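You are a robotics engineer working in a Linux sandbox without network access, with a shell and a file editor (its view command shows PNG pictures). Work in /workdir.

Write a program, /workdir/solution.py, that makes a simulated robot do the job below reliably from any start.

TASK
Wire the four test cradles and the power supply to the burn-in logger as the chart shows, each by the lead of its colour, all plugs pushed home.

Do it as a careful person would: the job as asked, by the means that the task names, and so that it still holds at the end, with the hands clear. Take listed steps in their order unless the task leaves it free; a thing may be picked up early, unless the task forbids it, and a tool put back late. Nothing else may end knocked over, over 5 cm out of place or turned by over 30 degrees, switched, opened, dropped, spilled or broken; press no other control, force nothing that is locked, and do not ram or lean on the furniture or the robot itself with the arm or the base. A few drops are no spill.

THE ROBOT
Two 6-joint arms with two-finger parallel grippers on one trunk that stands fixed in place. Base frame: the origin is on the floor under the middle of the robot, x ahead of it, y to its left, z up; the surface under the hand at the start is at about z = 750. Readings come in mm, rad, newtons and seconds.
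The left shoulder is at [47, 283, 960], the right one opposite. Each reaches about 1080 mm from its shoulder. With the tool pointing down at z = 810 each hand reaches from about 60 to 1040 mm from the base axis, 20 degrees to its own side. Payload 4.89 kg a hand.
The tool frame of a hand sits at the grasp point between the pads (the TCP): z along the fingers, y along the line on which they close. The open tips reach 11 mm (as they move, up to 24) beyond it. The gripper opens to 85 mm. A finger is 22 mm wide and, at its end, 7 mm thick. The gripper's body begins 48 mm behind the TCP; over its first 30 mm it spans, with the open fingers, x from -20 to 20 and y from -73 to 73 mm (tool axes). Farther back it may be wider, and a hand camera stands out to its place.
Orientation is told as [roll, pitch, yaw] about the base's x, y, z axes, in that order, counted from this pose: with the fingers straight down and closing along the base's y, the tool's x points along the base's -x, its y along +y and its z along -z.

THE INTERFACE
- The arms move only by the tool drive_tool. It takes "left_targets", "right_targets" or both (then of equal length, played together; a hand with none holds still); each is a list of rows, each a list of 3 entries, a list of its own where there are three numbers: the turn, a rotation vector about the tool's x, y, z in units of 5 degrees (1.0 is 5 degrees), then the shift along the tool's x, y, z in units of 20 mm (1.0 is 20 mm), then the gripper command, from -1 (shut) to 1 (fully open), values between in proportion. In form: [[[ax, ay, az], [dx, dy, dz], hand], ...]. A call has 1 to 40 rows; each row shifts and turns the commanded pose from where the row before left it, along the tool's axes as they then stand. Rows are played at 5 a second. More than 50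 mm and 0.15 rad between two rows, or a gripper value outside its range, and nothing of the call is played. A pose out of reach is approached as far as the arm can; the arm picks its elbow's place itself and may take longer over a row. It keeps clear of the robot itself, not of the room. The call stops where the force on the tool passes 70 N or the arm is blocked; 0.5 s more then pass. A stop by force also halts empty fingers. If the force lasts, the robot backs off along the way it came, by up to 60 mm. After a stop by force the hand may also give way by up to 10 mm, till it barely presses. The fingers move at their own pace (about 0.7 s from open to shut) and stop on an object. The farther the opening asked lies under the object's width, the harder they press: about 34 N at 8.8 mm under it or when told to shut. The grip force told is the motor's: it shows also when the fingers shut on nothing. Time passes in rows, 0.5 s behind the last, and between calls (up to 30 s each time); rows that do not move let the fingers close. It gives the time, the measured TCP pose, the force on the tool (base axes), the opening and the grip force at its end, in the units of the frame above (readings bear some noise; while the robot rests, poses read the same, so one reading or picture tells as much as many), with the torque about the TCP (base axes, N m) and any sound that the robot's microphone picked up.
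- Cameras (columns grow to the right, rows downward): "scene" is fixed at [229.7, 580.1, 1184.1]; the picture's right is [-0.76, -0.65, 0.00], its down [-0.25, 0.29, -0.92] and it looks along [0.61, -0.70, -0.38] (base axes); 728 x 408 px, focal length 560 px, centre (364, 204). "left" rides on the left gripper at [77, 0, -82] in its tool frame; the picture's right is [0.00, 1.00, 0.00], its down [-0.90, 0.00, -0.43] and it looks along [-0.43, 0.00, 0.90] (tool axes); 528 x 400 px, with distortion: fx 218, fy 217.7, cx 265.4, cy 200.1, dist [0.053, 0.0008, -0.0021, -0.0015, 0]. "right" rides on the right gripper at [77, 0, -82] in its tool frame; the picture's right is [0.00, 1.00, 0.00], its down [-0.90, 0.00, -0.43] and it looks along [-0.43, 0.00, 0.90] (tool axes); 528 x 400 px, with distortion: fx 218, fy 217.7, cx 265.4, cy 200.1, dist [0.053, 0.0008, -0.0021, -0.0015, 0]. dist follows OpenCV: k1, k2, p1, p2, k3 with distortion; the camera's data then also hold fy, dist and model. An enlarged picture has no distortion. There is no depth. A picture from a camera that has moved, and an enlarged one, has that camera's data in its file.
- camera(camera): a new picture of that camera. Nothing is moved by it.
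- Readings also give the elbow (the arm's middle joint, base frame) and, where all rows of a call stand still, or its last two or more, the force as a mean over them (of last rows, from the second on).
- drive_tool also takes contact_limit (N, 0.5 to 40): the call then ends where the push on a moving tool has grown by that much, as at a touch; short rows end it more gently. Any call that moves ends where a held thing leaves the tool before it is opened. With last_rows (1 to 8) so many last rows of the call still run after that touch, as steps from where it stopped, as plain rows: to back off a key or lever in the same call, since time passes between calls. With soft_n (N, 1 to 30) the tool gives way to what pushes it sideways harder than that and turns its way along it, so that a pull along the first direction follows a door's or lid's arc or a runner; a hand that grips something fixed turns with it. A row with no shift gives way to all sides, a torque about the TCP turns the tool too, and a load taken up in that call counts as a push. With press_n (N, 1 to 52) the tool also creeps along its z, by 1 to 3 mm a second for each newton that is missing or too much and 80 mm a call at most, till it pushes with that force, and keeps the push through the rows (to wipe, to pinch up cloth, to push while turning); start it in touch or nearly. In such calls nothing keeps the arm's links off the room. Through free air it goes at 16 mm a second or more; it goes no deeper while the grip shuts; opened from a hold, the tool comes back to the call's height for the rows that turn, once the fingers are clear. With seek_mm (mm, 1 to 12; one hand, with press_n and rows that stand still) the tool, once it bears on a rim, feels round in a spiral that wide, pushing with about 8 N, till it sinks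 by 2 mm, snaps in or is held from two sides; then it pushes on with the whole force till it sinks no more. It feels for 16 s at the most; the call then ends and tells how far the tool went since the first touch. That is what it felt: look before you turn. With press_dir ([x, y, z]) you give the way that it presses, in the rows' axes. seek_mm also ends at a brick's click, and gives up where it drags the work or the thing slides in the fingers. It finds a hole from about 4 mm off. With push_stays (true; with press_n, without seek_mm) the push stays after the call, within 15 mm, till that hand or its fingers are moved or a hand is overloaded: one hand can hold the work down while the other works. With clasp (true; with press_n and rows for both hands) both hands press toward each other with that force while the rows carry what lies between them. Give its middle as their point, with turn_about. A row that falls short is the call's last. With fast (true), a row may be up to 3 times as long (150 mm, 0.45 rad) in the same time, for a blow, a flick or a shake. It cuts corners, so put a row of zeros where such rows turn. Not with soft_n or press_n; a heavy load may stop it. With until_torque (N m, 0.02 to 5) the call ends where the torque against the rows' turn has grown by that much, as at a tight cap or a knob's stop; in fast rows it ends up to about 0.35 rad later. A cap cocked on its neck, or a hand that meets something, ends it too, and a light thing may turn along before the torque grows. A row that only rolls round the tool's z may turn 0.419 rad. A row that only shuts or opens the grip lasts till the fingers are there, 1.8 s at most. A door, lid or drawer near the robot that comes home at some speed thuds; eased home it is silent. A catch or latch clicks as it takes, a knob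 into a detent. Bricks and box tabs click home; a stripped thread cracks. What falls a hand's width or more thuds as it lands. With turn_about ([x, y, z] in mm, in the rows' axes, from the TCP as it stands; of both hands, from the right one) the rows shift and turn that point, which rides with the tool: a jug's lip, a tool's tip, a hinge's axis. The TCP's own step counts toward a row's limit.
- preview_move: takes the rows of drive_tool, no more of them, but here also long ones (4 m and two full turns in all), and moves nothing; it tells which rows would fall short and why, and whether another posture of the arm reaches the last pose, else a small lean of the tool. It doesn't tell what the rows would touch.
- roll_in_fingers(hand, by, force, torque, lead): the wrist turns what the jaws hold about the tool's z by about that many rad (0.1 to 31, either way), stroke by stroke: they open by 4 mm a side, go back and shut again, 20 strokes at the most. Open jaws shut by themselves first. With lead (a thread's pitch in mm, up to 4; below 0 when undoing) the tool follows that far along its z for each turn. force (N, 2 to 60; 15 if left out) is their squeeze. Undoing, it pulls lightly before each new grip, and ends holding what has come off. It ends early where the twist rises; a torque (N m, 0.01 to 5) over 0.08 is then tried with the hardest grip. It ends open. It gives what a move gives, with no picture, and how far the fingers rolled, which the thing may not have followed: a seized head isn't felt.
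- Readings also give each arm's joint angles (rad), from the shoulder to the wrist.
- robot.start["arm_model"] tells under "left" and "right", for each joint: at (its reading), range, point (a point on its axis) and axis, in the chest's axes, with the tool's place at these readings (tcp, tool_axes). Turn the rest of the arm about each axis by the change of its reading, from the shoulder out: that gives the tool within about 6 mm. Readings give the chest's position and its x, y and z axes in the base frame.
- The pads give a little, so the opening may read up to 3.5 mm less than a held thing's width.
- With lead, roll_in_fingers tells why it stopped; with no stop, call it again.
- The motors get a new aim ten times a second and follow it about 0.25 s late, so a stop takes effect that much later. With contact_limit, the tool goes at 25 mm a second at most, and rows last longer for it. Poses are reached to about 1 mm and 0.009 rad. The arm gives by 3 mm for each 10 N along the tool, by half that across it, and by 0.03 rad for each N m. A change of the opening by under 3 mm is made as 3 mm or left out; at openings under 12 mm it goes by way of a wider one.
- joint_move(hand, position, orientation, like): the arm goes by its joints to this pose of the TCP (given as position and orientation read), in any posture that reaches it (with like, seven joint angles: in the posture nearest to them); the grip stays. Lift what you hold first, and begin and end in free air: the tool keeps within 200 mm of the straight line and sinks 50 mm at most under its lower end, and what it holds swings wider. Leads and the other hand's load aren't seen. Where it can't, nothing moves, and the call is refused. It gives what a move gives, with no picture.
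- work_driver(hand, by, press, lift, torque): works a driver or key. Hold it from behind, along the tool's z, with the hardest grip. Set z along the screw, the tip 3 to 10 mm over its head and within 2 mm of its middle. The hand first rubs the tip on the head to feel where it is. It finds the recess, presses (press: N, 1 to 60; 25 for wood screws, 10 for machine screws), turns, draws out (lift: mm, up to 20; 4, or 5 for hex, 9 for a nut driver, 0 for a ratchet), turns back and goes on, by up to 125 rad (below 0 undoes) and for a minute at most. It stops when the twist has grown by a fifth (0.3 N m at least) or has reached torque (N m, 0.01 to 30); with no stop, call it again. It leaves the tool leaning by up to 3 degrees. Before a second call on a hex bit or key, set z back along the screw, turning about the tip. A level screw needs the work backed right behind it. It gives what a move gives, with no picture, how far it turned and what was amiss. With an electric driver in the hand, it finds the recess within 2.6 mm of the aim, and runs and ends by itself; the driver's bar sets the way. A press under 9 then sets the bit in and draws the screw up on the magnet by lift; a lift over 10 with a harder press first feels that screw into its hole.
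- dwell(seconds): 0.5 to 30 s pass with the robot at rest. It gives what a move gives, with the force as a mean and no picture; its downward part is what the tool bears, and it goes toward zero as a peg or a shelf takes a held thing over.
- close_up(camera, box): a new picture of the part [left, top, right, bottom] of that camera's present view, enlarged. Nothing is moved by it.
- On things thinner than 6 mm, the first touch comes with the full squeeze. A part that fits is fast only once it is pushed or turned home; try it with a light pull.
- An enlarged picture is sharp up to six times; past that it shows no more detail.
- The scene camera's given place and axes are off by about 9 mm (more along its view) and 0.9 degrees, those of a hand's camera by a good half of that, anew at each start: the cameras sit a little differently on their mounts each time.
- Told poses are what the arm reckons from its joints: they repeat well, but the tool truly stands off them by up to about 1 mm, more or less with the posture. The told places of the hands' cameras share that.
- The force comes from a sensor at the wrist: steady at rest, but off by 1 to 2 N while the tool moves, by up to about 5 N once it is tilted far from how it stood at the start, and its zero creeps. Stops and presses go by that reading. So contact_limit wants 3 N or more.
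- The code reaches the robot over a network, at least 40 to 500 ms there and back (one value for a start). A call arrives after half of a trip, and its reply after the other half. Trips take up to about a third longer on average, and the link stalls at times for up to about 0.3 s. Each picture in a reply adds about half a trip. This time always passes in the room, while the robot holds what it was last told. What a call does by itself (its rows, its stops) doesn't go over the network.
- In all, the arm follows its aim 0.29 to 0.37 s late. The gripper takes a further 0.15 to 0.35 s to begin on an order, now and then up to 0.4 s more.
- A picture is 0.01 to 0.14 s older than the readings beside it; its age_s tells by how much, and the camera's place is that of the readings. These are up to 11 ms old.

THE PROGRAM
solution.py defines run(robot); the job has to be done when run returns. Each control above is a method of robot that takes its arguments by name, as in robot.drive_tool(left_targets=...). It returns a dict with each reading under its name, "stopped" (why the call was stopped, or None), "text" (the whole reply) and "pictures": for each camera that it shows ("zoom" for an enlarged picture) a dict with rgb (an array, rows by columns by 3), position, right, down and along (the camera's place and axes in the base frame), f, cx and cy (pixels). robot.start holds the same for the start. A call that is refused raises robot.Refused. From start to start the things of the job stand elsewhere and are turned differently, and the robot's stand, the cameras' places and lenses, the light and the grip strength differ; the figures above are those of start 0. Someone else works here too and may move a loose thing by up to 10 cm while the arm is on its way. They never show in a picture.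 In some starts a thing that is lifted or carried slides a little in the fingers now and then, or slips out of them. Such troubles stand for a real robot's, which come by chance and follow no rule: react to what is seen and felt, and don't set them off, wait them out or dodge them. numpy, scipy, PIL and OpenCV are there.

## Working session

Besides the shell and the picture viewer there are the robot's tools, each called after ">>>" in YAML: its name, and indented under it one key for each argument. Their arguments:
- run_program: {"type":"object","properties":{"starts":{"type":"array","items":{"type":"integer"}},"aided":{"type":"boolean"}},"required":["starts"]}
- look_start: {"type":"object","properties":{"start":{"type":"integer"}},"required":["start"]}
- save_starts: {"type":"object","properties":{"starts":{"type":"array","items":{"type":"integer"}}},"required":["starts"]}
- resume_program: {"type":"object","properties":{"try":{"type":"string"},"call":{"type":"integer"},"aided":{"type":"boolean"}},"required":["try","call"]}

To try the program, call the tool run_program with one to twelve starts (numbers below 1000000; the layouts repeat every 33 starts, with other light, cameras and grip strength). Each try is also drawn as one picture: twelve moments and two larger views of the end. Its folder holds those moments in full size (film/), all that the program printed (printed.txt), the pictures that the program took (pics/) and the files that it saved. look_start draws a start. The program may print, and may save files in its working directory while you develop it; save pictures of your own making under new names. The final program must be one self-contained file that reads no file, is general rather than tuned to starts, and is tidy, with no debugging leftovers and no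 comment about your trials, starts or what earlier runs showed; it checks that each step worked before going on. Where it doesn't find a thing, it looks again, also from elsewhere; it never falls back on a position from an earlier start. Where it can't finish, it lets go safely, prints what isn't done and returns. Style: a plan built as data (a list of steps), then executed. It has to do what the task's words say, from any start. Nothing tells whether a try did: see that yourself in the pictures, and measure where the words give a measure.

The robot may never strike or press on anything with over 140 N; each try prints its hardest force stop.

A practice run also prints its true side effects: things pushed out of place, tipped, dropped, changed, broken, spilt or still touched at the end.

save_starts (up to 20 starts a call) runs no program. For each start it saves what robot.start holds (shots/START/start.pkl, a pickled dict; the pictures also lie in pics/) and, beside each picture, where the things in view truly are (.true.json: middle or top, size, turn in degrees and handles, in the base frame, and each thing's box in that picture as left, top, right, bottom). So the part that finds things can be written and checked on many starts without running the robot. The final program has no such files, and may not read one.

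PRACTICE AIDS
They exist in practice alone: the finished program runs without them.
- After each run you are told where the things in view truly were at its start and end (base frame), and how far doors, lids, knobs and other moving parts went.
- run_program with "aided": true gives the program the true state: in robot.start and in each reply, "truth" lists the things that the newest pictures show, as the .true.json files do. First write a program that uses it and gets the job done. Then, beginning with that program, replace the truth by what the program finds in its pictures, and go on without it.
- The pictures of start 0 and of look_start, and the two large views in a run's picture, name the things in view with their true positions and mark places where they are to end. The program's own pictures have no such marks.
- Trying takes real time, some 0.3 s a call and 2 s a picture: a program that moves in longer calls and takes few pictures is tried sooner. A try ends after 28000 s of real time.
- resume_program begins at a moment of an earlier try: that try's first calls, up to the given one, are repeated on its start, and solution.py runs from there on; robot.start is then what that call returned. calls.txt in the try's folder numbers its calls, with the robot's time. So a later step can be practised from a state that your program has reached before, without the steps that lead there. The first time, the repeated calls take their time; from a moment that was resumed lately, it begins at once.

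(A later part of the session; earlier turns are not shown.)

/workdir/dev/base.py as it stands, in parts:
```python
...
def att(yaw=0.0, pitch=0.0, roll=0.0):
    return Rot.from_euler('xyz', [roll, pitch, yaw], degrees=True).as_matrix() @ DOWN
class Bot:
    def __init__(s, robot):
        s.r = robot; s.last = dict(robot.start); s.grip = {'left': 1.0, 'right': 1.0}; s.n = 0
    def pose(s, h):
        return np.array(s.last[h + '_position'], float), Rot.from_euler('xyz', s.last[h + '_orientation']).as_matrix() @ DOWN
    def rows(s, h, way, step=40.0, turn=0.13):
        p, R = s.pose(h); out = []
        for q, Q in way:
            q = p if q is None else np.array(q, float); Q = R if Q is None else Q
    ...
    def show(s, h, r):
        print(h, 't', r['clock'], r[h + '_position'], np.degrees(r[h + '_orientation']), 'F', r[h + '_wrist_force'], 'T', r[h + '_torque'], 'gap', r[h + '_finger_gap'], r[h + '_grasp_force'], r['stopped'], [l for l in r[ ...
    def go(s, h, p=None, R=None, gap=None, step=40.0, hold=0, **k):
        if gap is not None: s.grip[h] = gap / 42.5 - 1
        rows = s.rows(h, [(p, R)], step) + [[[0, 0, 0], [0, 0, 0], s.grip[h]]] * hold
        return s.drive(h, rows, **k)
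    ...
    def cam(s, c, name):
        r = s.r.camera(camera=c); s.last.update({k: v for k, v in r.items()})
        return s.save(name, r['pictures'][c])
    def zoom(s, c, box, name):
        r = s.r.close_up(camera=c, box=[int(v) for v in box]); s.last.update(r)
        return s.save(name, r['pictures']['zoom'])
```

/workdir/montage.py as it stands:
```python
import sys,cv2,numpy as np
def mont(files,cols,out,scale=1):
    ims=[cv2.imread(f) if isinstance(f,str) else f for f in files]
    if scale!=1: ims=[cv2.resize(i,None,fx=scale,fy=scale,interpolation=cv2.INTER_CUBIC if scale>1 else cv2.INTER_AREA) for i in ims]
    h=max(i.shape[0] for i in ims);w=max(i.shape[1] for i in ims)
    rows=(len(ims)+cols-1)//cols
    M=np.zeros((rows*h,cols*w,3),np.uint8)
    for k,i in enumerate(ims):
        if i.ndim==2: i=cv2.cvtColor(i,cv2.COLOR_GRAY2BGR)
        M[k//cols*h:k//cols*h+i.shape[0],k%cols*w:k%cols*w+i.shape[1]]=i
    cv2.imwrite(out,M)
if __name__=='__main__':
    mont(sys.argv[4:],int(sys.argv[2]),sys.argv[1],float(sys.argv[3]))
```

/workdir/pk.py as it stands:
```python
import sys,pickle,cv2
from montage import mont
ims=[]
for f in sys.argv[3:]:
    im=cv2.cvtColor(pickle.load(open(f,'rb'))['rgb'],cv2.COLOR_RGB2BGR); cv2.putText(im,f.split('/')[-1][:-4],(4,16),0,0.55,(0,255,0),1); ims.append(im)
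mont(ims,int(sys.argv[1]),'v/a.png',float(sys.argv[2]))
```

View /workdir/v/a.png

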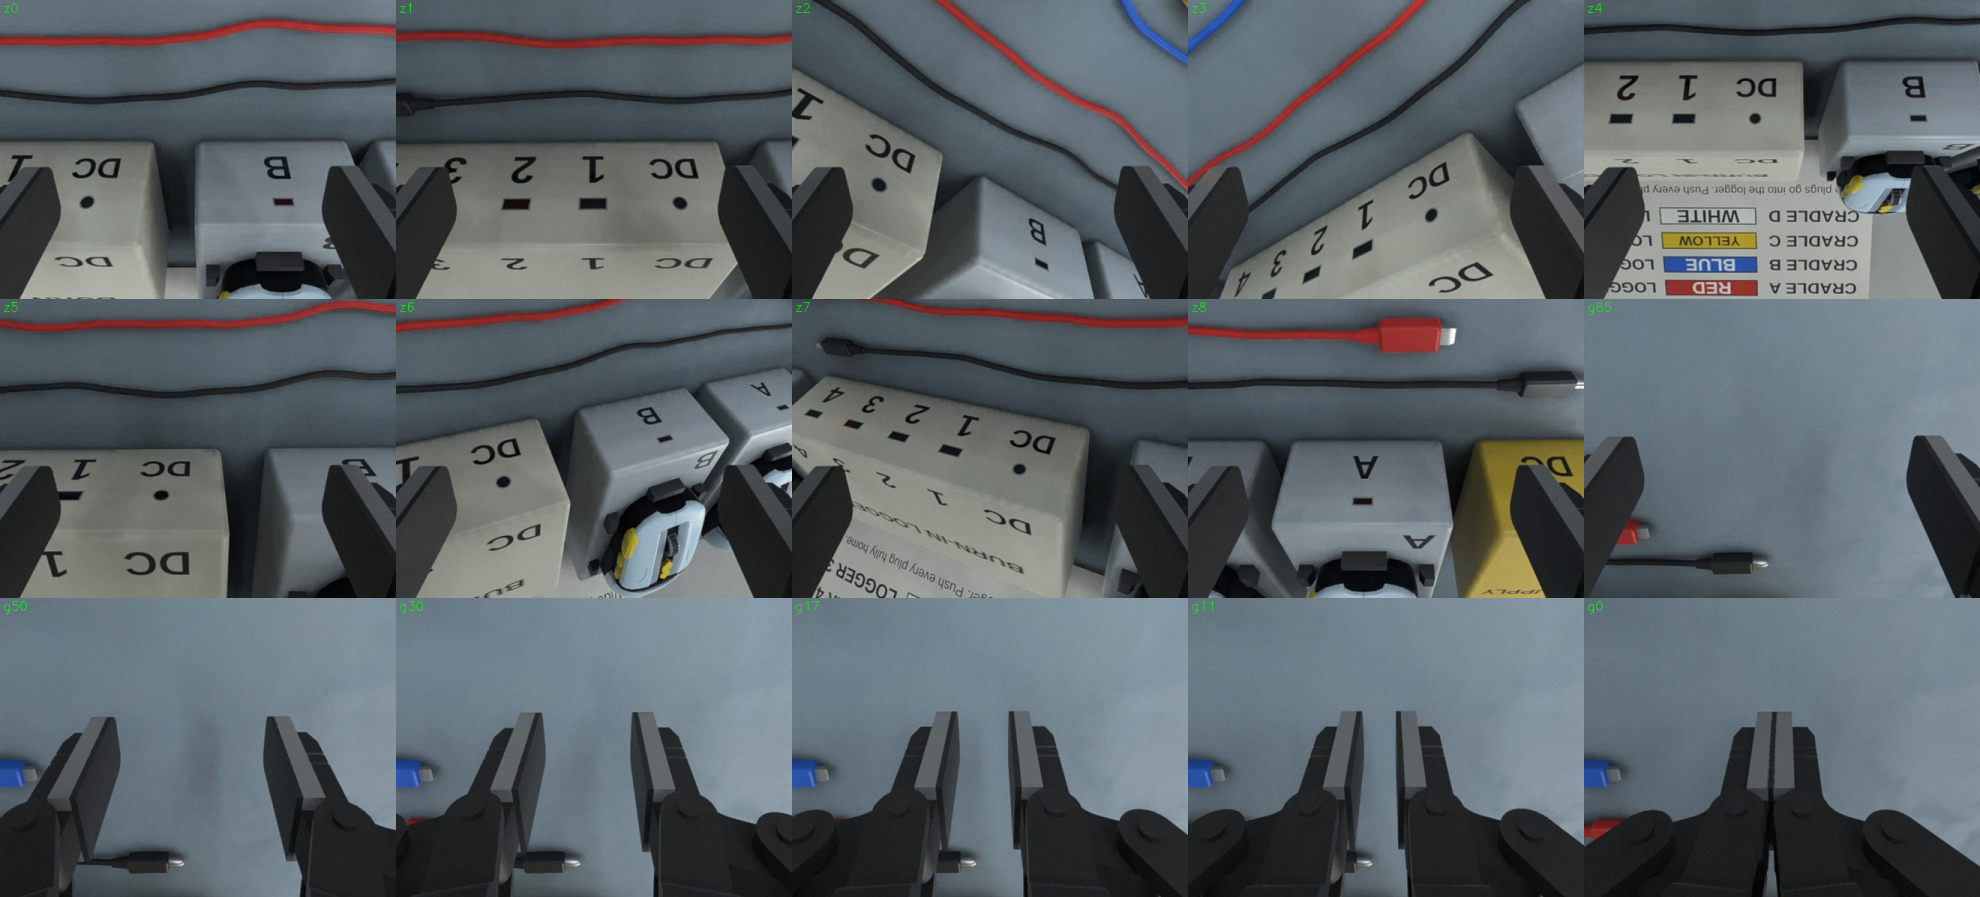

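```bash
cd /workdir; cat > dev/g1.py <<'E'
import sys; sys.path.insert(0,'dev')
from base import *
from scipy.optimize import least_squares
D='runs/004_start0/'
def blobs(p):
    g=cv2.cvtColor(p['rgb'],cv2.COLOR_RGB2GRAY).astype(np.float32)
    bg=cv2.medianBlur(g.astype(np.uint8),51).astype(np.float32)
    m=(g<0.62*bg).astype(np.uint8)
    n,l,st,c=cv2.connectedComponentsWithStats(m)
    out=[]
    for i in range(1,n):
        if 60<st[i,4]<900:
            cs=cv2.findContours((l==i).astype(np.uint8),0,1)[0][0]
            if cv2.contourArea(cs)>0.9*cv2.contourArea(cv2.convexHull(cs)) and st[i,4]>0.9*cv2.contourArea(cv2.convexHull(cs)): out.append(c[i])
    return out
P=[pickle.load(open(D+f'z{k}.pkl','rb')) for k in range(9)]
def ray(p,u): return p['along']+p['right']*(u[0]-p['cx'])/p['f']+p['down']*(u[1]-p['cy'])/p['f']
print(P[0]['position'],repr(P[0]['along'].tolist()),P[0]['f'],P[0]['cx'])
obs=[]
ys={'DC':25,'1':-10,'2':-45,'3':-80,'4':-115,'B':115,'A':215}
for k,p in enumerate(P):
    for u in blobs(p):
        d=ray(p,u); X=p['position']+d*(858-p['position'][0])/d[0]
        print(k,u,X)
        if abs(X[2]-788)<9:
            n=min(ys,key=lambda n:abs(ys[n]-X[1]))
            if abs(ys[n]-X[1])<15: obs.append((k,n,u))
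names=sorted({o[1] for o in obs})
def res(v):
    dR=Rot.from_rotvec(v[3:6]).as_matrix(); out=[]
    for k,n,u in obs:
        p=P[k]; C=np.array([p['right'],p['down'],p['along']]).T
        X=v[6+3*names.index(n):][:3]
        q=(C@dR).T@(X-p['position']-C@v[:3])
        out+=[p['f']*q[0]/q[2]+p['cx']-u[0],p['f']*q[1]/q[2]+p['cy']-u[1]]
    for n in names:
        X=v[6+3*names.index(n):][:3]; out+=[(X[0]-858)*.001]
    return np.array(out)
v0=np.r_[np.zeros(6),np.array([[858,ys[n],788] for n in names]).ravel()]
r=least_squares(res,v0,loss='soft_l1'); v=r.x
print(v[:3],np.degrees(v[3:6]),np.std(r.fun))
for i,n in enumerate(names): print(n,v[6+3*i:9+3*i],sum(o[1]==n for o in obs))
print(r.fun)
print(np.sqrt(np.diag(np.linalg.inv(r.jac.T@r.jac)))[:9])
E
python3 dev/g1.py | tail -22
```

```text
6 [142.79 243.55] [858.     0.84 788.5 ]
7 [ 81.44 166.66] [ 858.   -129.56  789.94]
7 [141.71 182.96] [858.   -87.27 789.84]
7 [210.97 201.61] [858.   -44.95 789.7 ]
7 [302.79 226.43] [858.     2.98 789.6 ]
7 [  4.87 240.42] [ 858.   -134.03  842.29]
7 [514.81 264.51] [858.    87.7  780.98]
7 [466.63 391.5 ] [858.    75.7  833.58]
8 [513.73 262.29] [858.   325.54 787.75]
8 [232.58 269.44] [858.   207.26 790.98]
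8 [317.67 366.04] [858.   239.53 828.48]
[ 2.56  0.52 10.7 ] [-0.66 -0.01  0.19] 2.5324213102731887
1 [855.36   5.35 791.63] 7
2 [852.97 -36.73 793.38] 6
3 [854.79 -77.69 792.36] 4
4 [ 855.65 -117.42  791.79] 2
A [858.   210.34 790.44] 1
B [857.22 107.8  791.49] 3
[  1.03   0.29   2.35   2.02   0.03   0.4    4.22   0.13 -11.33  -2.65   1.46   0.1   -0.68   0.19  -0.22  -1.23   0.24  -0.94  -0.01   0.05  -0.72  -1.19
  -0.19   0.05   2.51   1.07   0.2   -0.15 -12.39  -0.56   0.13   1.42  -0.73  -0.12  -0.37  -0.13   0.05  -0.05  -0.42   0.13   1.11   0.73  -0.51   0.01
  -0.     0.    -0.    -0.01  -0.    -0.     0.    -0.  ]
[1.61 1.42 1.04 0.01 0.01 0.   0.84 0.53 0.81]
```

```bash
cd /workdir; sed -i "s/^ys=.*/ys={'DC':2,'1':-44,'2':-86,'3':-128,'4':-170,'B':108,'A':208}/; s/abs(X\[2\]-788)<9/abs(X[2]-790)<5/; s/<15: obs/<7: obs/" dev/g1.py; python3 dev/g1.py | tail -12
```

```text
8 [317.67 366.04] [858.   239.53 828.48]
[ 2.59  0.74 11.15] [-0.58 -0.03  0.2 ] 1.8953506100684683
1 [852.85 -36.6  793.28] 6
2 [854.73 -77.56 792.2 ] 4
3 [ 855.78 -117.52  791.4 ] 2
A [858.   210.34 790.25] 1
B [852.75 105.65 792.8 ] 2
DC [854.57   5.58 792.01] 8
[  0.51   0.69  -0.07   0.07  -1.61  -0.7    0.14   0.42   4.62   0.17 -11.51  -2.84   2.47   0.43  -1.05   0.3   -0.18  -1.06   0.19  -0.65  -0.05   0.23
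  -0.42  -0.7   -0.34  -0.09   2.51   0.97   0.09  -0.07   0.46   0.83  -0.82  -0.18   0.03  -0.2    0.21  -0.2   -0.28   0.15   1.34   0.74  -0.29   0.13
  -0.    -0.    -0.01  -0.    -0.     0.    -0.01  -0.  ]
[1.39 1.43 0.77 0.01 0.01 0.   0.86 0.84 0.91]
```

```bash
cd /workdir; sed -i "s/if abs(ys\[n\]-X\[1\])<7: obs/if abs(ys[n]-X[1])<7 and (k,n)!=(5,'1'): obs/" dev/g1.py; python3 dev/g1.py | tail -10; cat > dev/g2.py <<'E'
import sys; sys.path.insert(0,'dev'); sys.path.insert(0,'.')
from base import *
from montage import mont
off=np.array([2.6,0.6,10.5]); dR=Rot.from_rotvec(np.radians([-.6,0,.2])).as_matrix()
def rect(f,o,a,b,w,h,s=10):
    p=pickle.load(open(f,'rb')); C=np.array([p['right'],p['down'],p['along']]).T
    u,v=np.meshgrid(np.arange(-w*s,w*s)/s,np.arange(-h*s,h*s)/s)
    X=np.array(o)+u[...,None]*a+v[...,None]*b
    q=(X-p['position']-C@off)@(C@dR)
    im=cv2.remap(p['rgb'][...,::-1].copy(),(p['f']*q[...,0]/q[...,2]+p['cx']).astype('f4'),(p['f']*q[...,1]/q[...,2]+p['cy']).astype('f4'),cv2.INTER_CUBIC)
    for i in range(0,2*w*s,5*s): im[::4,i]=(0,255,0)
    for i in range(0,2*h*s,5*s): im[i,::4]=(0,255,0)
    return im
D='runs/003_start0/'
mont([rect(D+'b.pkl',[629,174,759],[1,0,0],[0,1,0],15,30),rect(D+'g.pkl',[781,230,759],[1,0,0],[0,1,0],15,30),rect('runs/004_start0/g85.pkl',[809,299,759],[1,0,0],[0,1,0],15,30),rect(D+'d.pkl',[855,-20,790],[0,0,-1],[0,1,0],15,30),rect(D+'g.pkl',[855,210,790],[0,0,-1],[0,1,0],15,30)],5,'v/a.png')
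E
python3 dev/g2.py
```

```text
1 [853.56 -37.26 793.06] 5
2 [854.72 -77.42 792.35] 4
3 [ 855.77 -117.44  791.45] 2
A [858.   210.46 790.44] 1
B [852.78 105.58 793.04] 2
DC [854.68   5.69 792.19] 8
[  0.37   0.79  -0.17   0.15  -1.27  -0.68   0.08   0.3    2.63   0.04 -15.12  -3.93   1.83   0.44  -0.78   0.16  -0.4   -0.51   0.17  -0.57  -0.06   0.28
  -0.33  -0.7   -0.19  -0.05   1.38   0.62   0.2   -0.17   0.27   0.77   0.06  -0.25   0.26  -0.25  -0.33   0.16   0.47   0.6   -0.29   0.18  -0.    -0.
  -0.    -0.    -0.     0.    -0.01  -0.  ]
[1.35 1.44 0.73 0.01 0.01 0.   1.19 0.97 0.97]
```

View /workdir/v/a.png

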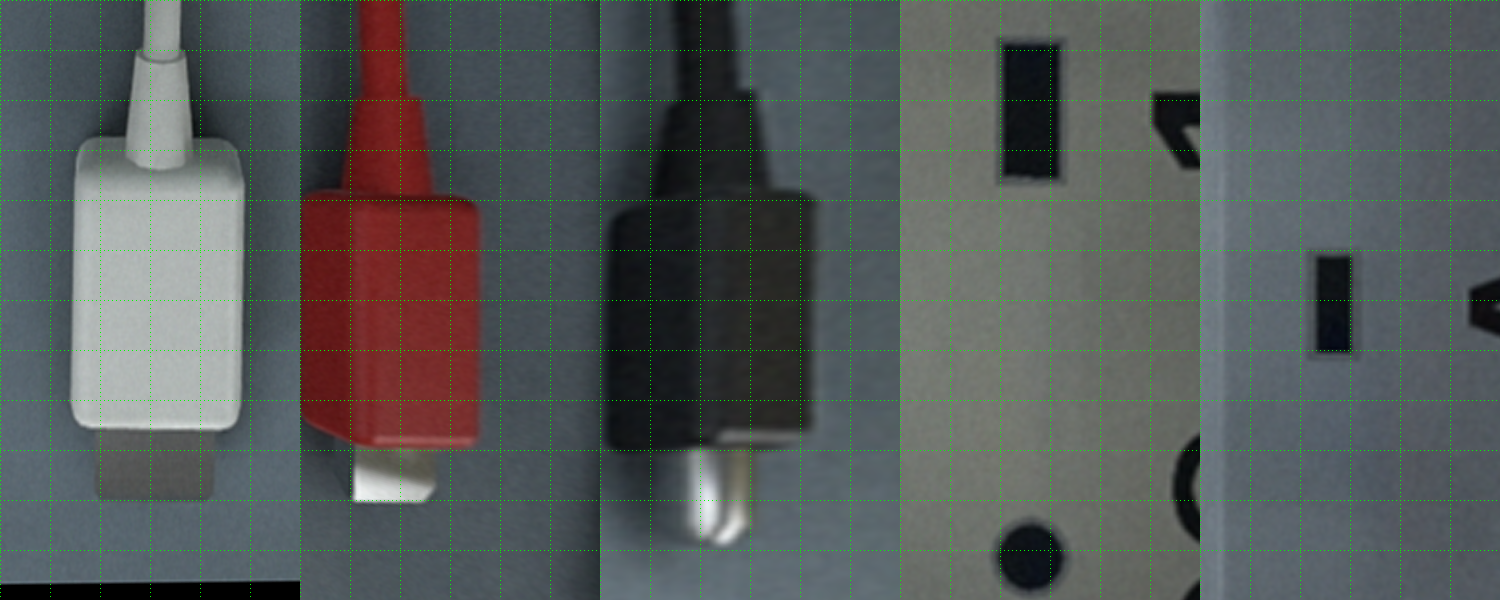

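```bash
cd /workdir; python3 - <<'E'
s=open('dev/base.py').read()
s=s.replace("print(h, 't', r['clock'],","log(h[0], r['clock'],").replace("not l.startswith(('left_', 'right_', 'chest', 'clock'))], list(r.get('pictures', {})))","not l.startswith(('left', 'right', 'chest', 'clock', 'stopped'))])").replace("r['stopped'], [","(r['stopped'] or '')[:230], [")
s=s.replace("class Bot:","def log(*a):\n    with open('log.txt', 'a') as f: print(*a, file=f)\nclass Bot:")
open('dev/base.py','w').write(s)
E
cat > dev/e3.py <<'E'
def run(robot):
    b = Bot(robot)
    h='left'
    b.go(h, [629, 172, 830], att(91), gap=30)
    b.go(h, [629, 172, 775.5], att(91),hold=1)
    b.zoom(h,[198,170,330,270],'p0')
    b.go(h, gap=0, hold=5)
    b.zoom(h,[198,170,330,270],'p1')
    b.go(h, [629, 172, 850])
    b.zoom(h,[198,170,330,270],'p2')
    b.go(h, [815, -122, 850],att(0),step=20)
    b.go(h, [815, -122, 812],att(0))
    b.zoom(h,[198,170,330,270],'p3')
    b.go(h, [826, -122, 812],att(0))
    b.zoom(h,[198,170,330,270],'p4')
    b.go('right', [800, -330, 900],att(80,0))
    b.go('right', [820, -330, 850],att(85,-35))
    b.cam('right','s0'); b.zoom('right',[200,180,330,280],'s1')
E
cat dev/base.py dev/e3.py > solution.py
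```

```text
(no output)
```

>>> run_program:
  starts: [0]

```text
start 0: the program ran to its end; ended at 21 s after 16 calls; force stops 0; side effects: white test lead a is still touched; picture: runs/005_start0/film.png
truly, at the start (base frame, mm): black lead middle [814.0, 78.0, 752.0]; round black plug middle [809.0, 299.0, 754.0], turned 1.0 degrees; round black plug middle [820.0, -144.0, 754.0], turned -179.0 degrees; red lead middle [782.0, 10.0, 752.0]; narrow red plug middle [781.0, 230.0, 754.0], turned 0.0 degrees; wide red plug middle [782.0, -211.0, 754.0], turned -180.0 degrees; blue lead middle [731.0, 3.0, 752.0]; narrow blue plug middle [736.0, 223.0, 754.0], turned -1.0 degrees; wide blue plug middle [725.0, -219.0, 754.0], turned 179.0 degrees; yellow lead middle [699.0, -151.0, 752.0]; wide yellow plug middle [712.0, 70.0, 754.0], turned -3.0 degrees; narrow yellow plug middle [686.0, -371.0, 754.0], turned 177.0 degrees; white lead middle [632.0, -48.0, 752.0]; wide white plug middle [629.0, 174.0, 754.0], turned 1.0 degrees; narrow white plug middle [636.0, -268.0, 754.0], turned -179.0 degrees; scroll wheel middle [920.0, -255.0, 830.0], turned to -0.0 degrees (shut 0.0, open 360.0)
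truly, at the end (base frame, mm): black lead middle [814.0, 78.0, 752.0]; round black plug middle [809.0, 299.0, 754.0], turned 1.0 degrees; round black plug middle [820.0, -144.0, 754.0], turned -179.0 degrees; red lead middle [782.0, 10.0, 752.0]; narrow red plug middle [781.0, 230.0, 754.0], turned 0.0 degrees; wide red plug middle [782.0, -211.0, 754.0], turned -180.0 degrees; blue lead middle [731.0, 3.0, 752.0]; narrow blue plug middle [736.0, 223.0, 754.0], turned -1.0 degrees; wide blue plug middle [725.0, -219.0, 754.0], turned 179.0 degrees; yellow lead middle [699.0, -151.0, 752.0]; wide yellow plug middle [712.0, 70.0, 754.0], turned -3.0 degrees; narrow yellow plug middle [686.0, -371.0, 754.0], turned 177.0 degrees; white lead middle [656.0, -125.0, 762.0]; wide white plug middle [812.0, -115.0, 807.0], turned -88.0 degrees; narrow white plug middle [637.0, -261.0, 754.0], turned -157.0 degrees; scroll wheel middle [920.0, -360.0, 830.0], turned to -0.0 degrees (shut 0.0, open 360.0)
truly, parts that move: scroll wheel turns from 0 (shut) to 360 (open) degrees: -0 at the start, -0 to -0 on the way, -0 at the end; right mouse button turns from 0 (shut) to 1 (open) degrees: -0 at the start, -0 to -0 on the way, -0 at the end
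```

```bash
cd /workdir; D=runs/005_start0; cat $D/log.txt; python3 pk.py 4 0.9 $D/p?.pkl $D/s?.pkl
```

```text
l 3.3 [628.9, 172.0, 830.6] [-0.11 -0.23 90.99] F [0.0, 0.4, 0.3] T [-0.05, 0.0, 0.0] gap 29.9 0.0  []
l 4.7 [629.0, 172.1, 775.2] [ 0.17  0.17 90.99] F [0.1, 0.0, 0.1] T [0.0, 0.0, 0.0] gap 29.9 0.0  []
l 7.2 [628.9, 172.0, 775.3] [ 0.17  0.17 90.99] F [-0.3, 0.3, 0.5] T [-0.02, -0.07, 0.0] gap 16.8 33.5  []
l 8.6 [628.1, 172.1, 849.6] [ 0.17  0.11 90.99] F [-0.2, 0.0, -0.5] T [0.02, -0.03, 0.0] gap 16.8 33.8  []
l 13.1 [807.8, -110.9, 849.9] [-0.52 -0.17  3.21] F [-0.1, 0.3, -0.2] T [-0.03, -0.03, -0.02] gap 17.2 33.2  []
l 14.2 [810.2, -114.9, 830.8] [-0.29 -0.52  1.49] F [-0.1, 0.1, 0.3] T [-0.03, -0.02, 0.0] gap 17.2 34.0  []
l 15.3 [810.1, -114.6, 828.6] [-0.29 -0.4   1.49] F [0.2, -0.1, -0.2] T [0.01, 0.0, 0.01] gap 17.2 33.7  []
r 18.5 [800.2, -329.9, 899.8] [ 0.23  0.11 80.04] F [0.0, -0.5, -0.4] T [0.06, 0.0, -0.02] gap 85.1 0.0  []
r 20.2 [819.7, -330.0, 850.6] [ -0.4  -35.18  85.43] F [0.1, -1.4, 1.7] T [0.05, 0.04, 0.04] gap 85.1 0.0  []
```

View /workdir/v/a.png

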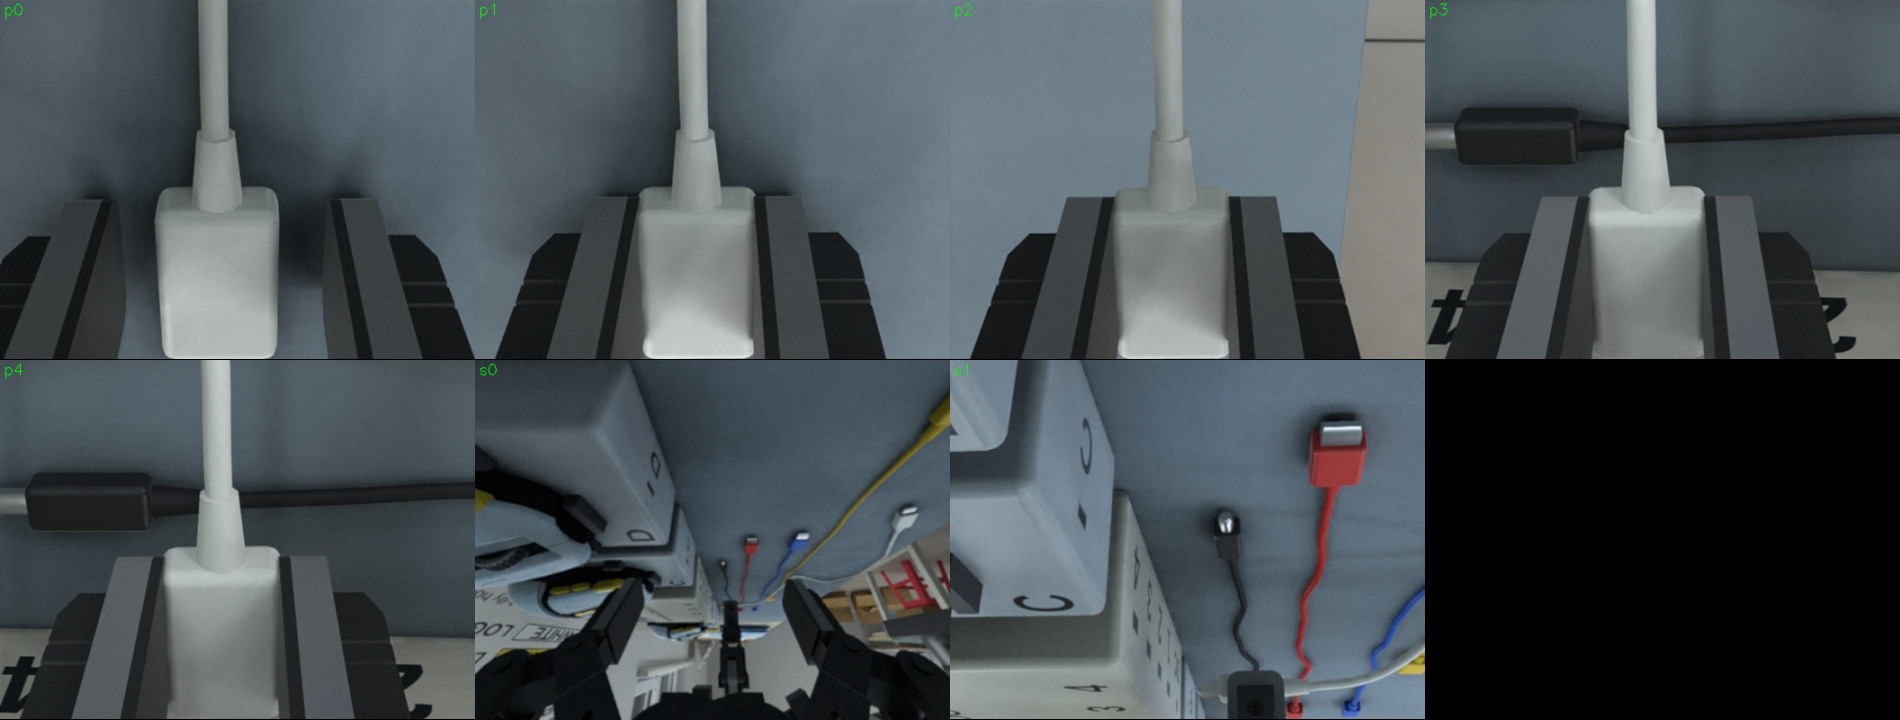

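View /workdir/runs/005_start0/film.png

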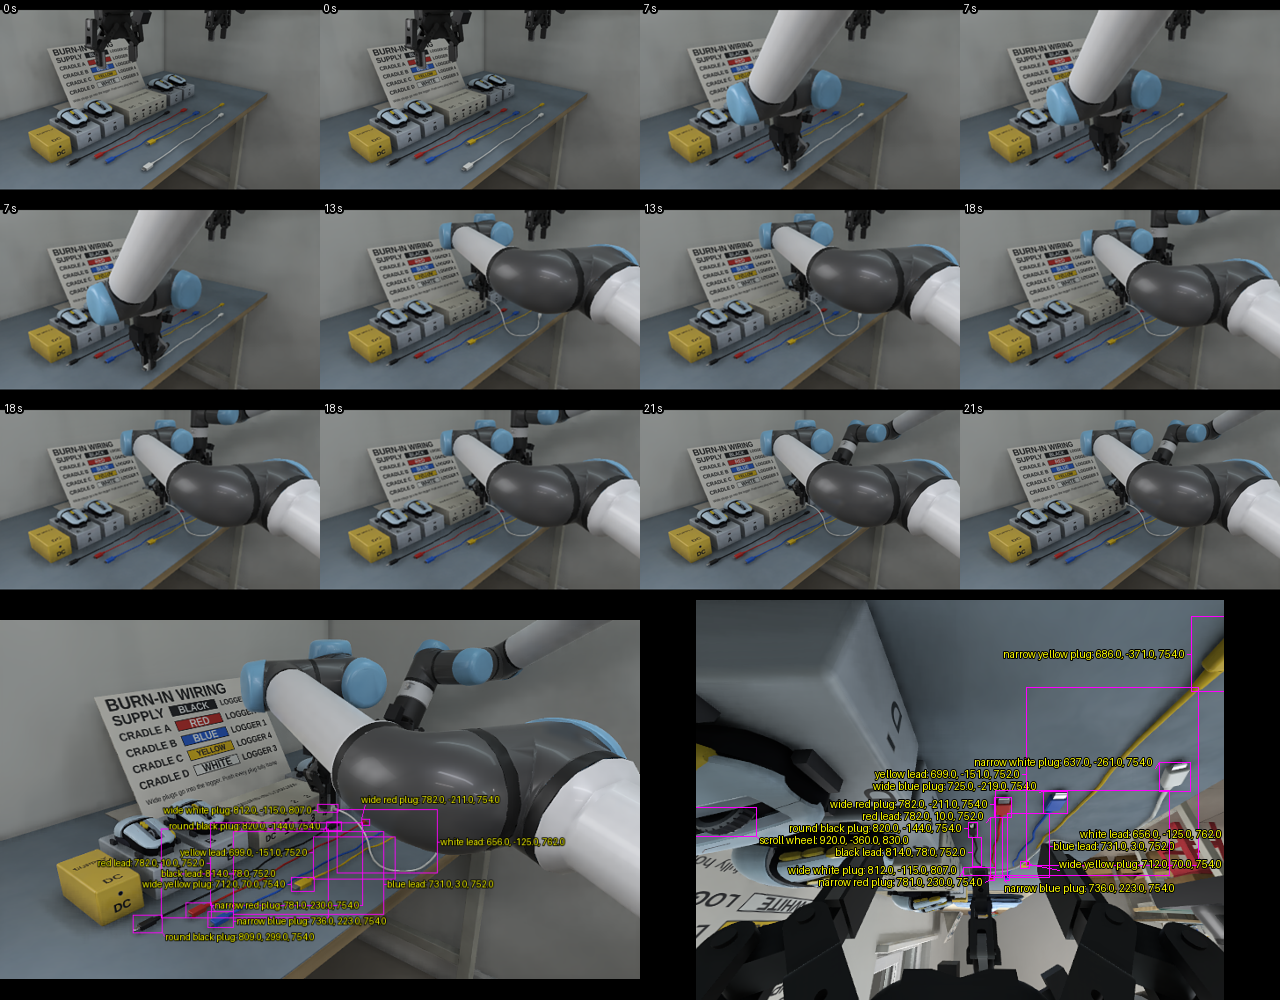

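```bash
cd /workdir; cat > dev/e4.py <<'E'
def prev(b,h,p,R):
    p0,R0=b.pose(h)
    rows=[[list(map(float,np.degrees(Rot.from_matrix(R0.T@R).as_rotvec())/5)),list(map(float,R0.T@(np.array(p)-p0)/20)),b.grip[h]]]
    r=b.r.preview_move(**{h+'_targets':rows})
    log(h,p,[l for l in r['text'].split('\n') if not l.startswith(('left_', 'right_', 'chest', 'clock'))], [k for k in r if not k.startswith(('left_', 'right_', 'chest', 'clock'))])
def run(robot):
    b = Bot(robot)
    h='left'; b.grip[h]=-1
    prev(b,h,[826,-122,812],att(0))
    b.go('right', [550, -550, 1000],att(0))
    for p in ([826,-122,812],[890,-200,812],[890,-300,812],[890,-400,812],[950,-200,812],[950,0,812]): prev(b,h,p,att(0))
    for p in ([826,0,812],[890,100,812],[890,200,812],[890,-500,812]): prev(b,'right',p,att(0))
    b.go(h, [815, -122, 812],att(0))
    b.zoom(h,[198,215,330,315],'p3')
    b.go(h, [826, -122, 812],att(0))
    b.zoom(h,[198,215,330,315],'p4')
E
cat dev/base.py dev/e4.py > solution.py; cat runs/005_start0/calls.txt | tr '\n' ';'
```

```text
1 3.3 s drive_tool;2 4.7 s drive_tool;3 4.8 s close_up;4 7.2 s drive_tool;5 7.3 s close_up;6 8.6 s drive_tool;7 8.7 s close_up;8 13.1 s drive_tool;9 14.2 s drive_tool;10 14.3 s close_up;11 15.3 s drive_tool;12 15.4 s close_up;13 18.5 s drive_tool;14 20.2 s drive_tool;15 20.4 s camera;16 20.5 s close_up;
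```

>>> resume_program:
  try: "005_start0"
  call: 10

```text
start 0: the program ran to its end; ended at 20 s after 16 calls; force stops 0; side effects: white test lead a is still touched; picture: runs/006_start0/film.png
truly, at the start (base frame, mm): black lead middle [814.0, 78.0, 752.0]; round black plug middle [809.0, 299.0, 754.0], turned 1.0 degrees; round black plug middle [820.0, -144.0, 754.0], turned -179.0 degrees; red lead middle [782.0, 10.0, 752.0]; narrow red plug middle [781.0, 230.0, 754.0], turned 0.0 degrees; wide red plug middle [782.0, -211.0, 754.0], turned -180.0 degrees; blue lead middle [731.0, 3.0, 752.0]; narrow blue plug middle [736.0, 223.0, 754.0], turned -1.0 degrees; wide blue plug middle [725.0, -219.0, 754.0], turned 179.0 degrees; yellow lead middle [699.0, -151.0, 752.0]; wide yellow plug middle [712.0, 70.0, 754.0], turned -3.0 degrees; narrow yellow plug middle [686.0, -371.0, 754.0], turned 177.0 degrees; white lead middle [632.0, -48.0, 752.0]; wide white plug middle [629.0, 174.0, 754.0], turned 1.0 degrees; narrow white plug middle [636.0, -268.0, 754.0], turned -179.0 degrees; scroll wheel middle [920.0, -255.0, 830.0], turned to -0.0 degrees (shut 0.0, open 360.0)
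truly, at the end (base frame, mm): black lead middle [814.0, 78.0, 752.0]; round black plug middle [809.0, 299.0, 754.0], turned 1.0 degrees; round black plug middle [820.0, -144.0, 754.0], turned -179.0 degrees; red lead middle [782.0, 10.0, 752.0]; narrow red plug middle [781.0, 230.0, 754.0], turned 0.0 degrees; wide red plug middle [782.0, -211.0, 754.0], turned -180.0 degrees; blue lead middle [731.0, 3.0, 752.0]; narrow blue plug middle [736.0, 223.0, 754.0], turned -1.0 degrees; wide blue plug middle [725.0, -219.0, 754.0], turned 179.0 degrees; yellow lead middle [699.0, -151.0, 752.0]; wide yellow plug middle [712.0, 70.0, 754.0], turned -3.0 degrees; narrow yellow plug middle [686.0, -371.0, 754.0], turned 177.0 degrees; white lead middle [655.0, -124.0, 761.0]; wide white plug middle [813.0, -117.0, 799.0], turned -89.0 degrees; narrow white plug middle [637.0, -261.0, 754.0], turned -157.0 degrees; right mouse button middle [928.0, -237.0, 833.0], turned to -0.0 degrees (shut 0.0, open 1.0)
truly, parts that move: scroll wheel turns from 0 (shut) to 360 (open) degrees: -0 at the start, -0 to -0 on the way, -0 at the end; right mouse button turns from 0 (shut) to 1 (open) degrees: -0 at the start, -0 to -0 on the way, -0 at the end
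```

```bash
cd /workdir; D=runs/006_start0; cat $D/log.txt | cut -c1-520
```

```text
left [826, -122, 812] ['left hand would fall short: row 1 (row 1: joint 3 at its end (1 is at the shoulder); short by 23.0 mm and 0.035 rad; no clear posture reaches the last pose from here; it does with the tool turned by [0.0, -0.524, 0.0] rad about the base axes)'] ['stopped', 'text', 'left hand would fall short', 'pictures']
r 17.1 [549.9, -550.4, 1000.7] [ 0.11 -0.11 -0.11] F [0.1, -0.2, -0.2] T [0.03, 0.01, 0.01] gap 85.1 0.2  []
left [826, -122, 812] ['left hand would fall short: row 1 (row 1: joint 3 at its end (1 is at the shoulder); short by 23.0 mm and 0.017 rad; no clear posture reaches the last pose from here; it does with the tool turned by [0.0, -0.524, 0.0] rad about the base axes)'] ['stopped', 'text', 'left hand would fall short', 'pictures']
left [890, -200, 812] ['left hand would fall short: row 1 (row 1: joint 3 at its end (1 is at the shoulder); short by 117.0 mm and 0.035 rad; no clear posture reaches the last pose from here)'] ['stopped', 'text', 'left hand would fall short', 'pictures']
left [890, -300, 812] ['left hand would fall short: row 1 (row 1: joint 3 at its end (1 is at the shoulder); short by 201.0 mm and 0.017 rad; no clear posture reaches the last pose from here)'] ['stopped', 'text', 'left hand would fall short', 'pictures']
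left [890, -400, 812] ['left hand would fall short: row 1 (row 1: joint 3 at its end (1 is at the shoulder); short by 295.0 mm and 0.017 rad; no clear posture reaches the last pose from here)'] ['stopped', 'text', 'left hand would fall short', 'pictures']
left [950, -200, 812] ['left hand would fall short: row 1 (row 1: joint 3 at its end (1 is at the shoulder); short by 164.0 mm and 0.035 rad; no clear posture reaches the last pose from here)'] ['stopped', 'text', 'left hand would fall short', 'pictures']
left [950, 0, 812] ['left hand would fall short: row 1 (row 1: joint 3 at its end (1 is at the shoulder); short by 171.0 mm and 0.017 rad; no clear posture reaches the last pose from here)'] ['stopped', 'text', 'left hand would fall short', 'pictures']
right [826, 0, 812] ['right hand would fall short: row 1 (row 1: the arm would meet the other arm; short by 198.0 mm and 0.0 rad; no clear posture reaches the last pose from here)'] ['stopped', 'text', 'right hand would fall short', 'pictures']
right [890, 100, 812] ['right hand would fall short: row 1 (row 1: the arm would meet the other arm; short by 317.0 mm and 0.0 rad; no clear posture reaches the last pose from here)'] ['stopped', 'text', 'right hand would fall short', 'pictures']
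right [890, 200, 812] ['right hand would fall short: row 1 (row 1: the arm would meet the other arm; short by 407.0 mm and 0.0 rad; no clear posture reaches the last pose from here)'] ['stopped', 'text', 'right hand would fall short', 'pictures']
right [890, -500, 812] ['every row is in reach'] ['stopped', 'text', 'every row is in reach', 'pictures']
l 19.1 [810.3, -117.3, 820.7] [-0.29 -0.52  0.97] F [-0.3, 0.0, -0.4] T [-0.01, -0.06, 0.0] gap 17.2 34.0  []
l 20.3 [811.0, -116.2, 819.7] [-0.29 -0.52  0.97] F [0.1, -0.3, -0.1] T [0.07, 0.0, 0.0] gap 17.2 33.7  []
```

```bash
cd /workdir; cat > dev/e5.py <<'E'
def run(robot):
    b = Bot(robot); t0=time.time()
    for h,s in (('left',1),('right',-1)):
        b.go(h,[450,s*350,1000],att(0,20),gap=85,hold=2)
        b.cam(h,h+'_f85')
        b.zoom(h,[70,215,250,350],h+'_f85a'); b.zoom(h,[280,215,460,350],h+'_f85b')
        b.zoom(h,[100,150,430,400],h+'_f85c')
        for g in (50,20):
            b.go(h,gap=g,hold=6); b.zoom(h,[150,190,380,364],h+f'_f{g}')
        b.go(h,[640,s*250,930],att(0),gap=85,hold=2)
        b.cam(h,h+'_s'); b.zoom(h,[0,0,528,400],h+'_sz')
    for h,s in (('left',1),('right',-1)):
        k=0
        for p,R in [([780,s*60,850],att(0,-20)),([780,s*160,850],att(0,-20)),([780,s*260,850],att(0,-20)),([790,s*100,850],att(40,-15)),([790,s*100,850],att(-40,-15)),([750,s*100,860],att(0,-45)),([810,s*100,860],att(0,0)),([780,s*100,860],att(0,-20,25)),([780,s*100,860],att(0,-20,-25))]:
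            b.go(h,p,R,hold=2); b.zoom(h,[110,100,420,334],h+f'_z{k}'); k+=1
        b.go(h,[600,s*400,950],att(0))
    print(time.time()-t0)
E
cat dev/base.py dev/e5.py > solution.py
```

```text
(no output)
```

>>> run_program:
  starts: [0,11,26]

```text
start 0: the program ran to its end; ended at 75 s after 62 calls; force stops 0; side effects: none; picture: runs/007_start0/film.png
truly, at the start (base frame, mm): black lead middle [814.0, 78.0, 752.0]; round black plug middle [809.0, 299.0, 754.0], turned 1.0 degrees; round black plug middle [820.0, -144.0, 754.0], turned -179.0 degrees; red lead middle [782.0, 10.0, 752.0]; narrow red plug middle [781.0, 230.0, 754.0], turned 0.0 degrees; wide red plug middle [782.0, -211.0, 754.0], turned -180.0 degrees; blue lead middle [731.0, 3.0, 752.0]; narrow blue plug middle [736.0, 223.0, 754.0], turned -1.0 degrees; wide blue plug middle [725.0, -219.0, 754.0], turned 179.0 degrees; yellow lead middle [699.0, -151.0, 752.0]; wide yellow plug middle [712.0, 70.0, 754.0], turned -3.0 degrees; narrow yellow plug middle [686.0, -371.0, 754.0], turned 177.0 degrees; white lead middle [632.0, -48.0, 752.0]; wide white plug middle [629.0, 174.0, 754.0], turned 1.0 degrees; narrow white plug middle [636.0, -268.0, 754.0], turned -179.0 degrees; scroll wheel middle [920.0, -255.0, 830.0], turned to -0.0 degrees (shut 0.0, open 360.0)
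truly, at the end (base frame, mm): black lead middle [814.0, 78.0, 752.0]; round black plug middle [809.0, 299.0, 754.0], turned 1.0 degrees; round black plug middle [820.0, -144.0, 754.0], turned -179.0 degrees; red lead middle [782.0, 10.0, 752.0]; narrow red plug middle [781.0, 230.0, 754.0], turned 0.0 degrees; wide red plug middle [782.0, -211.0, 754.0], turned -180.0 degrees; blue lead middle [731.0, 3.0, 752.0]; narrow blue plug middle [736.0, 223.0, 754.0], turned -1.0 degrees; wide blue plug middle [725.0, -219.0, 754.0], turned 179.0 degrees; yellow lead middle [699.0, -151.0, 752.0]; wide yellow plug middle [712.0, 70.0, 754.0], turned -3.0 degrees; narrow yellow plug middle [686.0, -371.0, 754.0], turned 177.0 degrees; white lead middle [632.0, -48.0, 752.0]; wide white plug middle [629.0, 174.0, 754.0], turned 1.0 degrees; narrow white plug middle [636.0, -268.0, 754.0], turned -179.0 degrees; scroll wheel middle [920.0, -360.0, 830.0], turned to -0.0 degrees (shut 0.0, open 360.0)
truly, parts that move: scroll wheel turns from 0 (shut) to 360 (open) degrees: -0 at the start, -0 to -0 on the way, -0 at the end; left mouse button turns from 0 (shut) to 1 (open) degrees: -0 at the start, -0 to -0 on the way, -0 at the end; right mouse button turns from 0 (shut) to 1 (open) degrees: -0 at the start, -0 to -0 on the way, -0 at the end
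70.42892241477966

start 11: the program ran to its end; ended at 98 s after 62 calls; force stops 0; side effects: none; picture: runs/007_start11/film.png
truly, at the start (base frame, mm): black lead middle [873.0, -71.0, 753.0]; round black plug middle [860.0, 150.0, 754.0], turned 3.0 degrees; round black plug middle [878.0, -292.0, 754.0], turned -178.0 degrees; red lead middle [869.0, -133.0, 752.0]; narrow red plug middle [894.0, 85.0, 754.0], turned -10.0 degrees; wide red plug middle [863.0, -355.0, 754.0], turned 179.0 degrees; blue lead middle [795.0, 50.0, 752.0]; narrow blue plug middle [799.0, 271.0, 754.0], turned -1.0 degrees; wide blue plug middle [790.0, -171.0, 754.0], turned 179.0 degrees; yellow lead middle [772.0, -156.0, 755.0]; wide yellow plug middle [767.0, 51.0, 755.0], turned 22.0 degrees; narrow yellow plug middle [745.0, -366.0, 754.0], turned -171.0 degrees; white lead middle [738.0, -58.0, 752.0]; wide white plug middle [683.0, 157.0, 754.0], turned 14.0 degrees; narrow white plug middle [791.0, -271.0, 754.0], turned -172.0 degrees
truly, at the end (base frame, mm): black lead middle [873.0, -71.0, 753.0]; round black plug middle [860.0, 150.0, 754.0], turned 3.0 degrees; round black plug middle [878.0, -292.0, 754.0], turned -178.0 degrees; red lead middle [869.0, -133.0, 752.0]; narrow red plug middle [894.0, 85.0, 754.0], turned -10.0 degrees; wide red plug middle [863.0, -355.0, 754.0], turned 179.0 degrees; blue lead middle [795.0, 50.0, 752.0]; narrow blue plug middle [799.0, 271.0, 754.0], turned -1.0 degrees; wide blue plug middle [790.0, -171.0, 754.0], turned 179.0 degrees; yellow lead middle [772.0, -156.0, 755.0]; wide yellow plug middle [767.0, 51.0, 755.0], turned 22.0 degrees; narrow yellow plug middle [745.0, -366.0,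 754.0], turned -171.0 degrees; white lead middle [738.0, -58.0, 752.0]; wide white plug middle [683.0, 157.0, 754.0], turned 14.0 degrees; narrow white plug middle [791.0, -271.0, 754.0], turned -172.0 degrees; scroll wheel middle [970.0, -410.0, 830.0], turned to -0.0 degrees (shut 0.0, open 360.0)
truly, parts that move: scroll wheel turns from 0 (shut) to 360 (open) degrees: -0 at the start, -0 to -0 on the way, -0 at the end; right mouse button turns from 0 (shut) to 1 (open) degrees: -0 at the start, -0 to -0 on the way, -0 at the end; left mouse button turns from 0 (shut) to 1 (open) degrees: -0 at the start, -0 to -0 on the way, -0 at the end
80.6491768360138

start 26: the program ran to its end; ended at 77 s after 62 calls; force stops 0; side effects: none; picture: runs/007_start26/film.png
truly, at the start (base frame, mm): black lead middle [799.0, 25.0, 754.0]; round black plug middle [799.0, 246.0, 754.0], turned 0.0 degrees; round black plug middle [827.0, -193.0, 754.0], turned -163.0 degrees; red lead middle [798.0, -164.0, 753.0]; narrow red plug middle [820.0, 54.0, 755.0], turned -8.0 degrees; wide red plug middle [780.0, -384.0, 754.0], turned 175.0 degrees; blue lead middle [804.0, -51.0, 754.0]; narrow blue plug middle [820.0, 168.0, 754.0], turned -4.0 degrees; wide blue plug middle [818.0, -268.0, 755.0], turned -163.0 degrees; yellow lead middle [726.0, -75.0, 752.0]; wide yellow plug middle [720.0, 147.0, 754.0], turned 2.0 degrees; narrow yellow plug middle [732.0, -295.0, 754.0], turned -178.0 degrees; white lead middle [689.0, 84.0, 752.0]; wide white plug middle [736.0, 301.0, 754.0], turned -12.0 degrees; narrow white plug middle [643.0, -131.0, 754.0], turned 168.0 degrees; scroll wheel middle [920.0, -255.0, 830.0], turned to -0.0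 degrees (shut 0.0, open 360.0)
truly, at the end (base frame, mm): black lead middle [799.0, 25.0, 754.0]; round black plug middle [799.0, 246.0, 754.0], turned 0.0 degrees; round black plug middle [827.0, -193.0, 754.0], turned -163.0 degrees; red lead middle [798.0, -164.0, 753.0]; narrow red plug middle [820.0, 54.0, 755.0], turned -8.0 degrees; wide red plug middle [780.0, -384.0, 754.0], turned 175.0 degrees; blue lead middle [804.0, -51.0, 754.0]; narrow blue plug middle [820.0, 168.0, 754.0], turned -4.0 degrees; wide blue plug middle [818.0, -268.0, 755.0], turned -163.0 degrees; yellow lead middle [726.0, -75.0, 752.0]; wide yellow plug middle [720.0, 147.0, 754.0], turned 2.0 degrees; narrow yellow plug middle [732.0, -295.0, 754.0], turned -178.0 degrees; white lead middle [689.0, 84.0, 752.0]; wide white plug middle [736.0, 301.0, 754.0], turned -12.0 degrees; narrow white plug middle [643.0, -131.0, 754.0], turned 168.0 degrees; scroll wheel middle [920.0, -360.0, 830.0], turned to -0.0 degrees (shut 0.0, open 360.0)
truly, parts that move: scroll wheel turns from 0 (shut) to 360 (open) degrees: -0 at the start, -0 to -0 on the way, -0 at the end; left mouse button turns from 0 (shut) to 1 (open) degrees: -0 at the start, -0 to -0 on the way, -0 at the end; right mouse button turns from 0 (shut) to 1 (open) degrees: -0 at the start, -0 to -0 on the way, -0 at the end
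70.77845668792725
```

```bash
cd /workdir; ls runs; python3 pk.py 4 0.9 runs/*_start{11,26}/left_f{85a,85b,50,20}.pkl runs/*_start11/*_s{,z}.pkl
```

```text
003_start0
004_start0
005_start0
006_start0
007_start0
007_start11
007_start26
```

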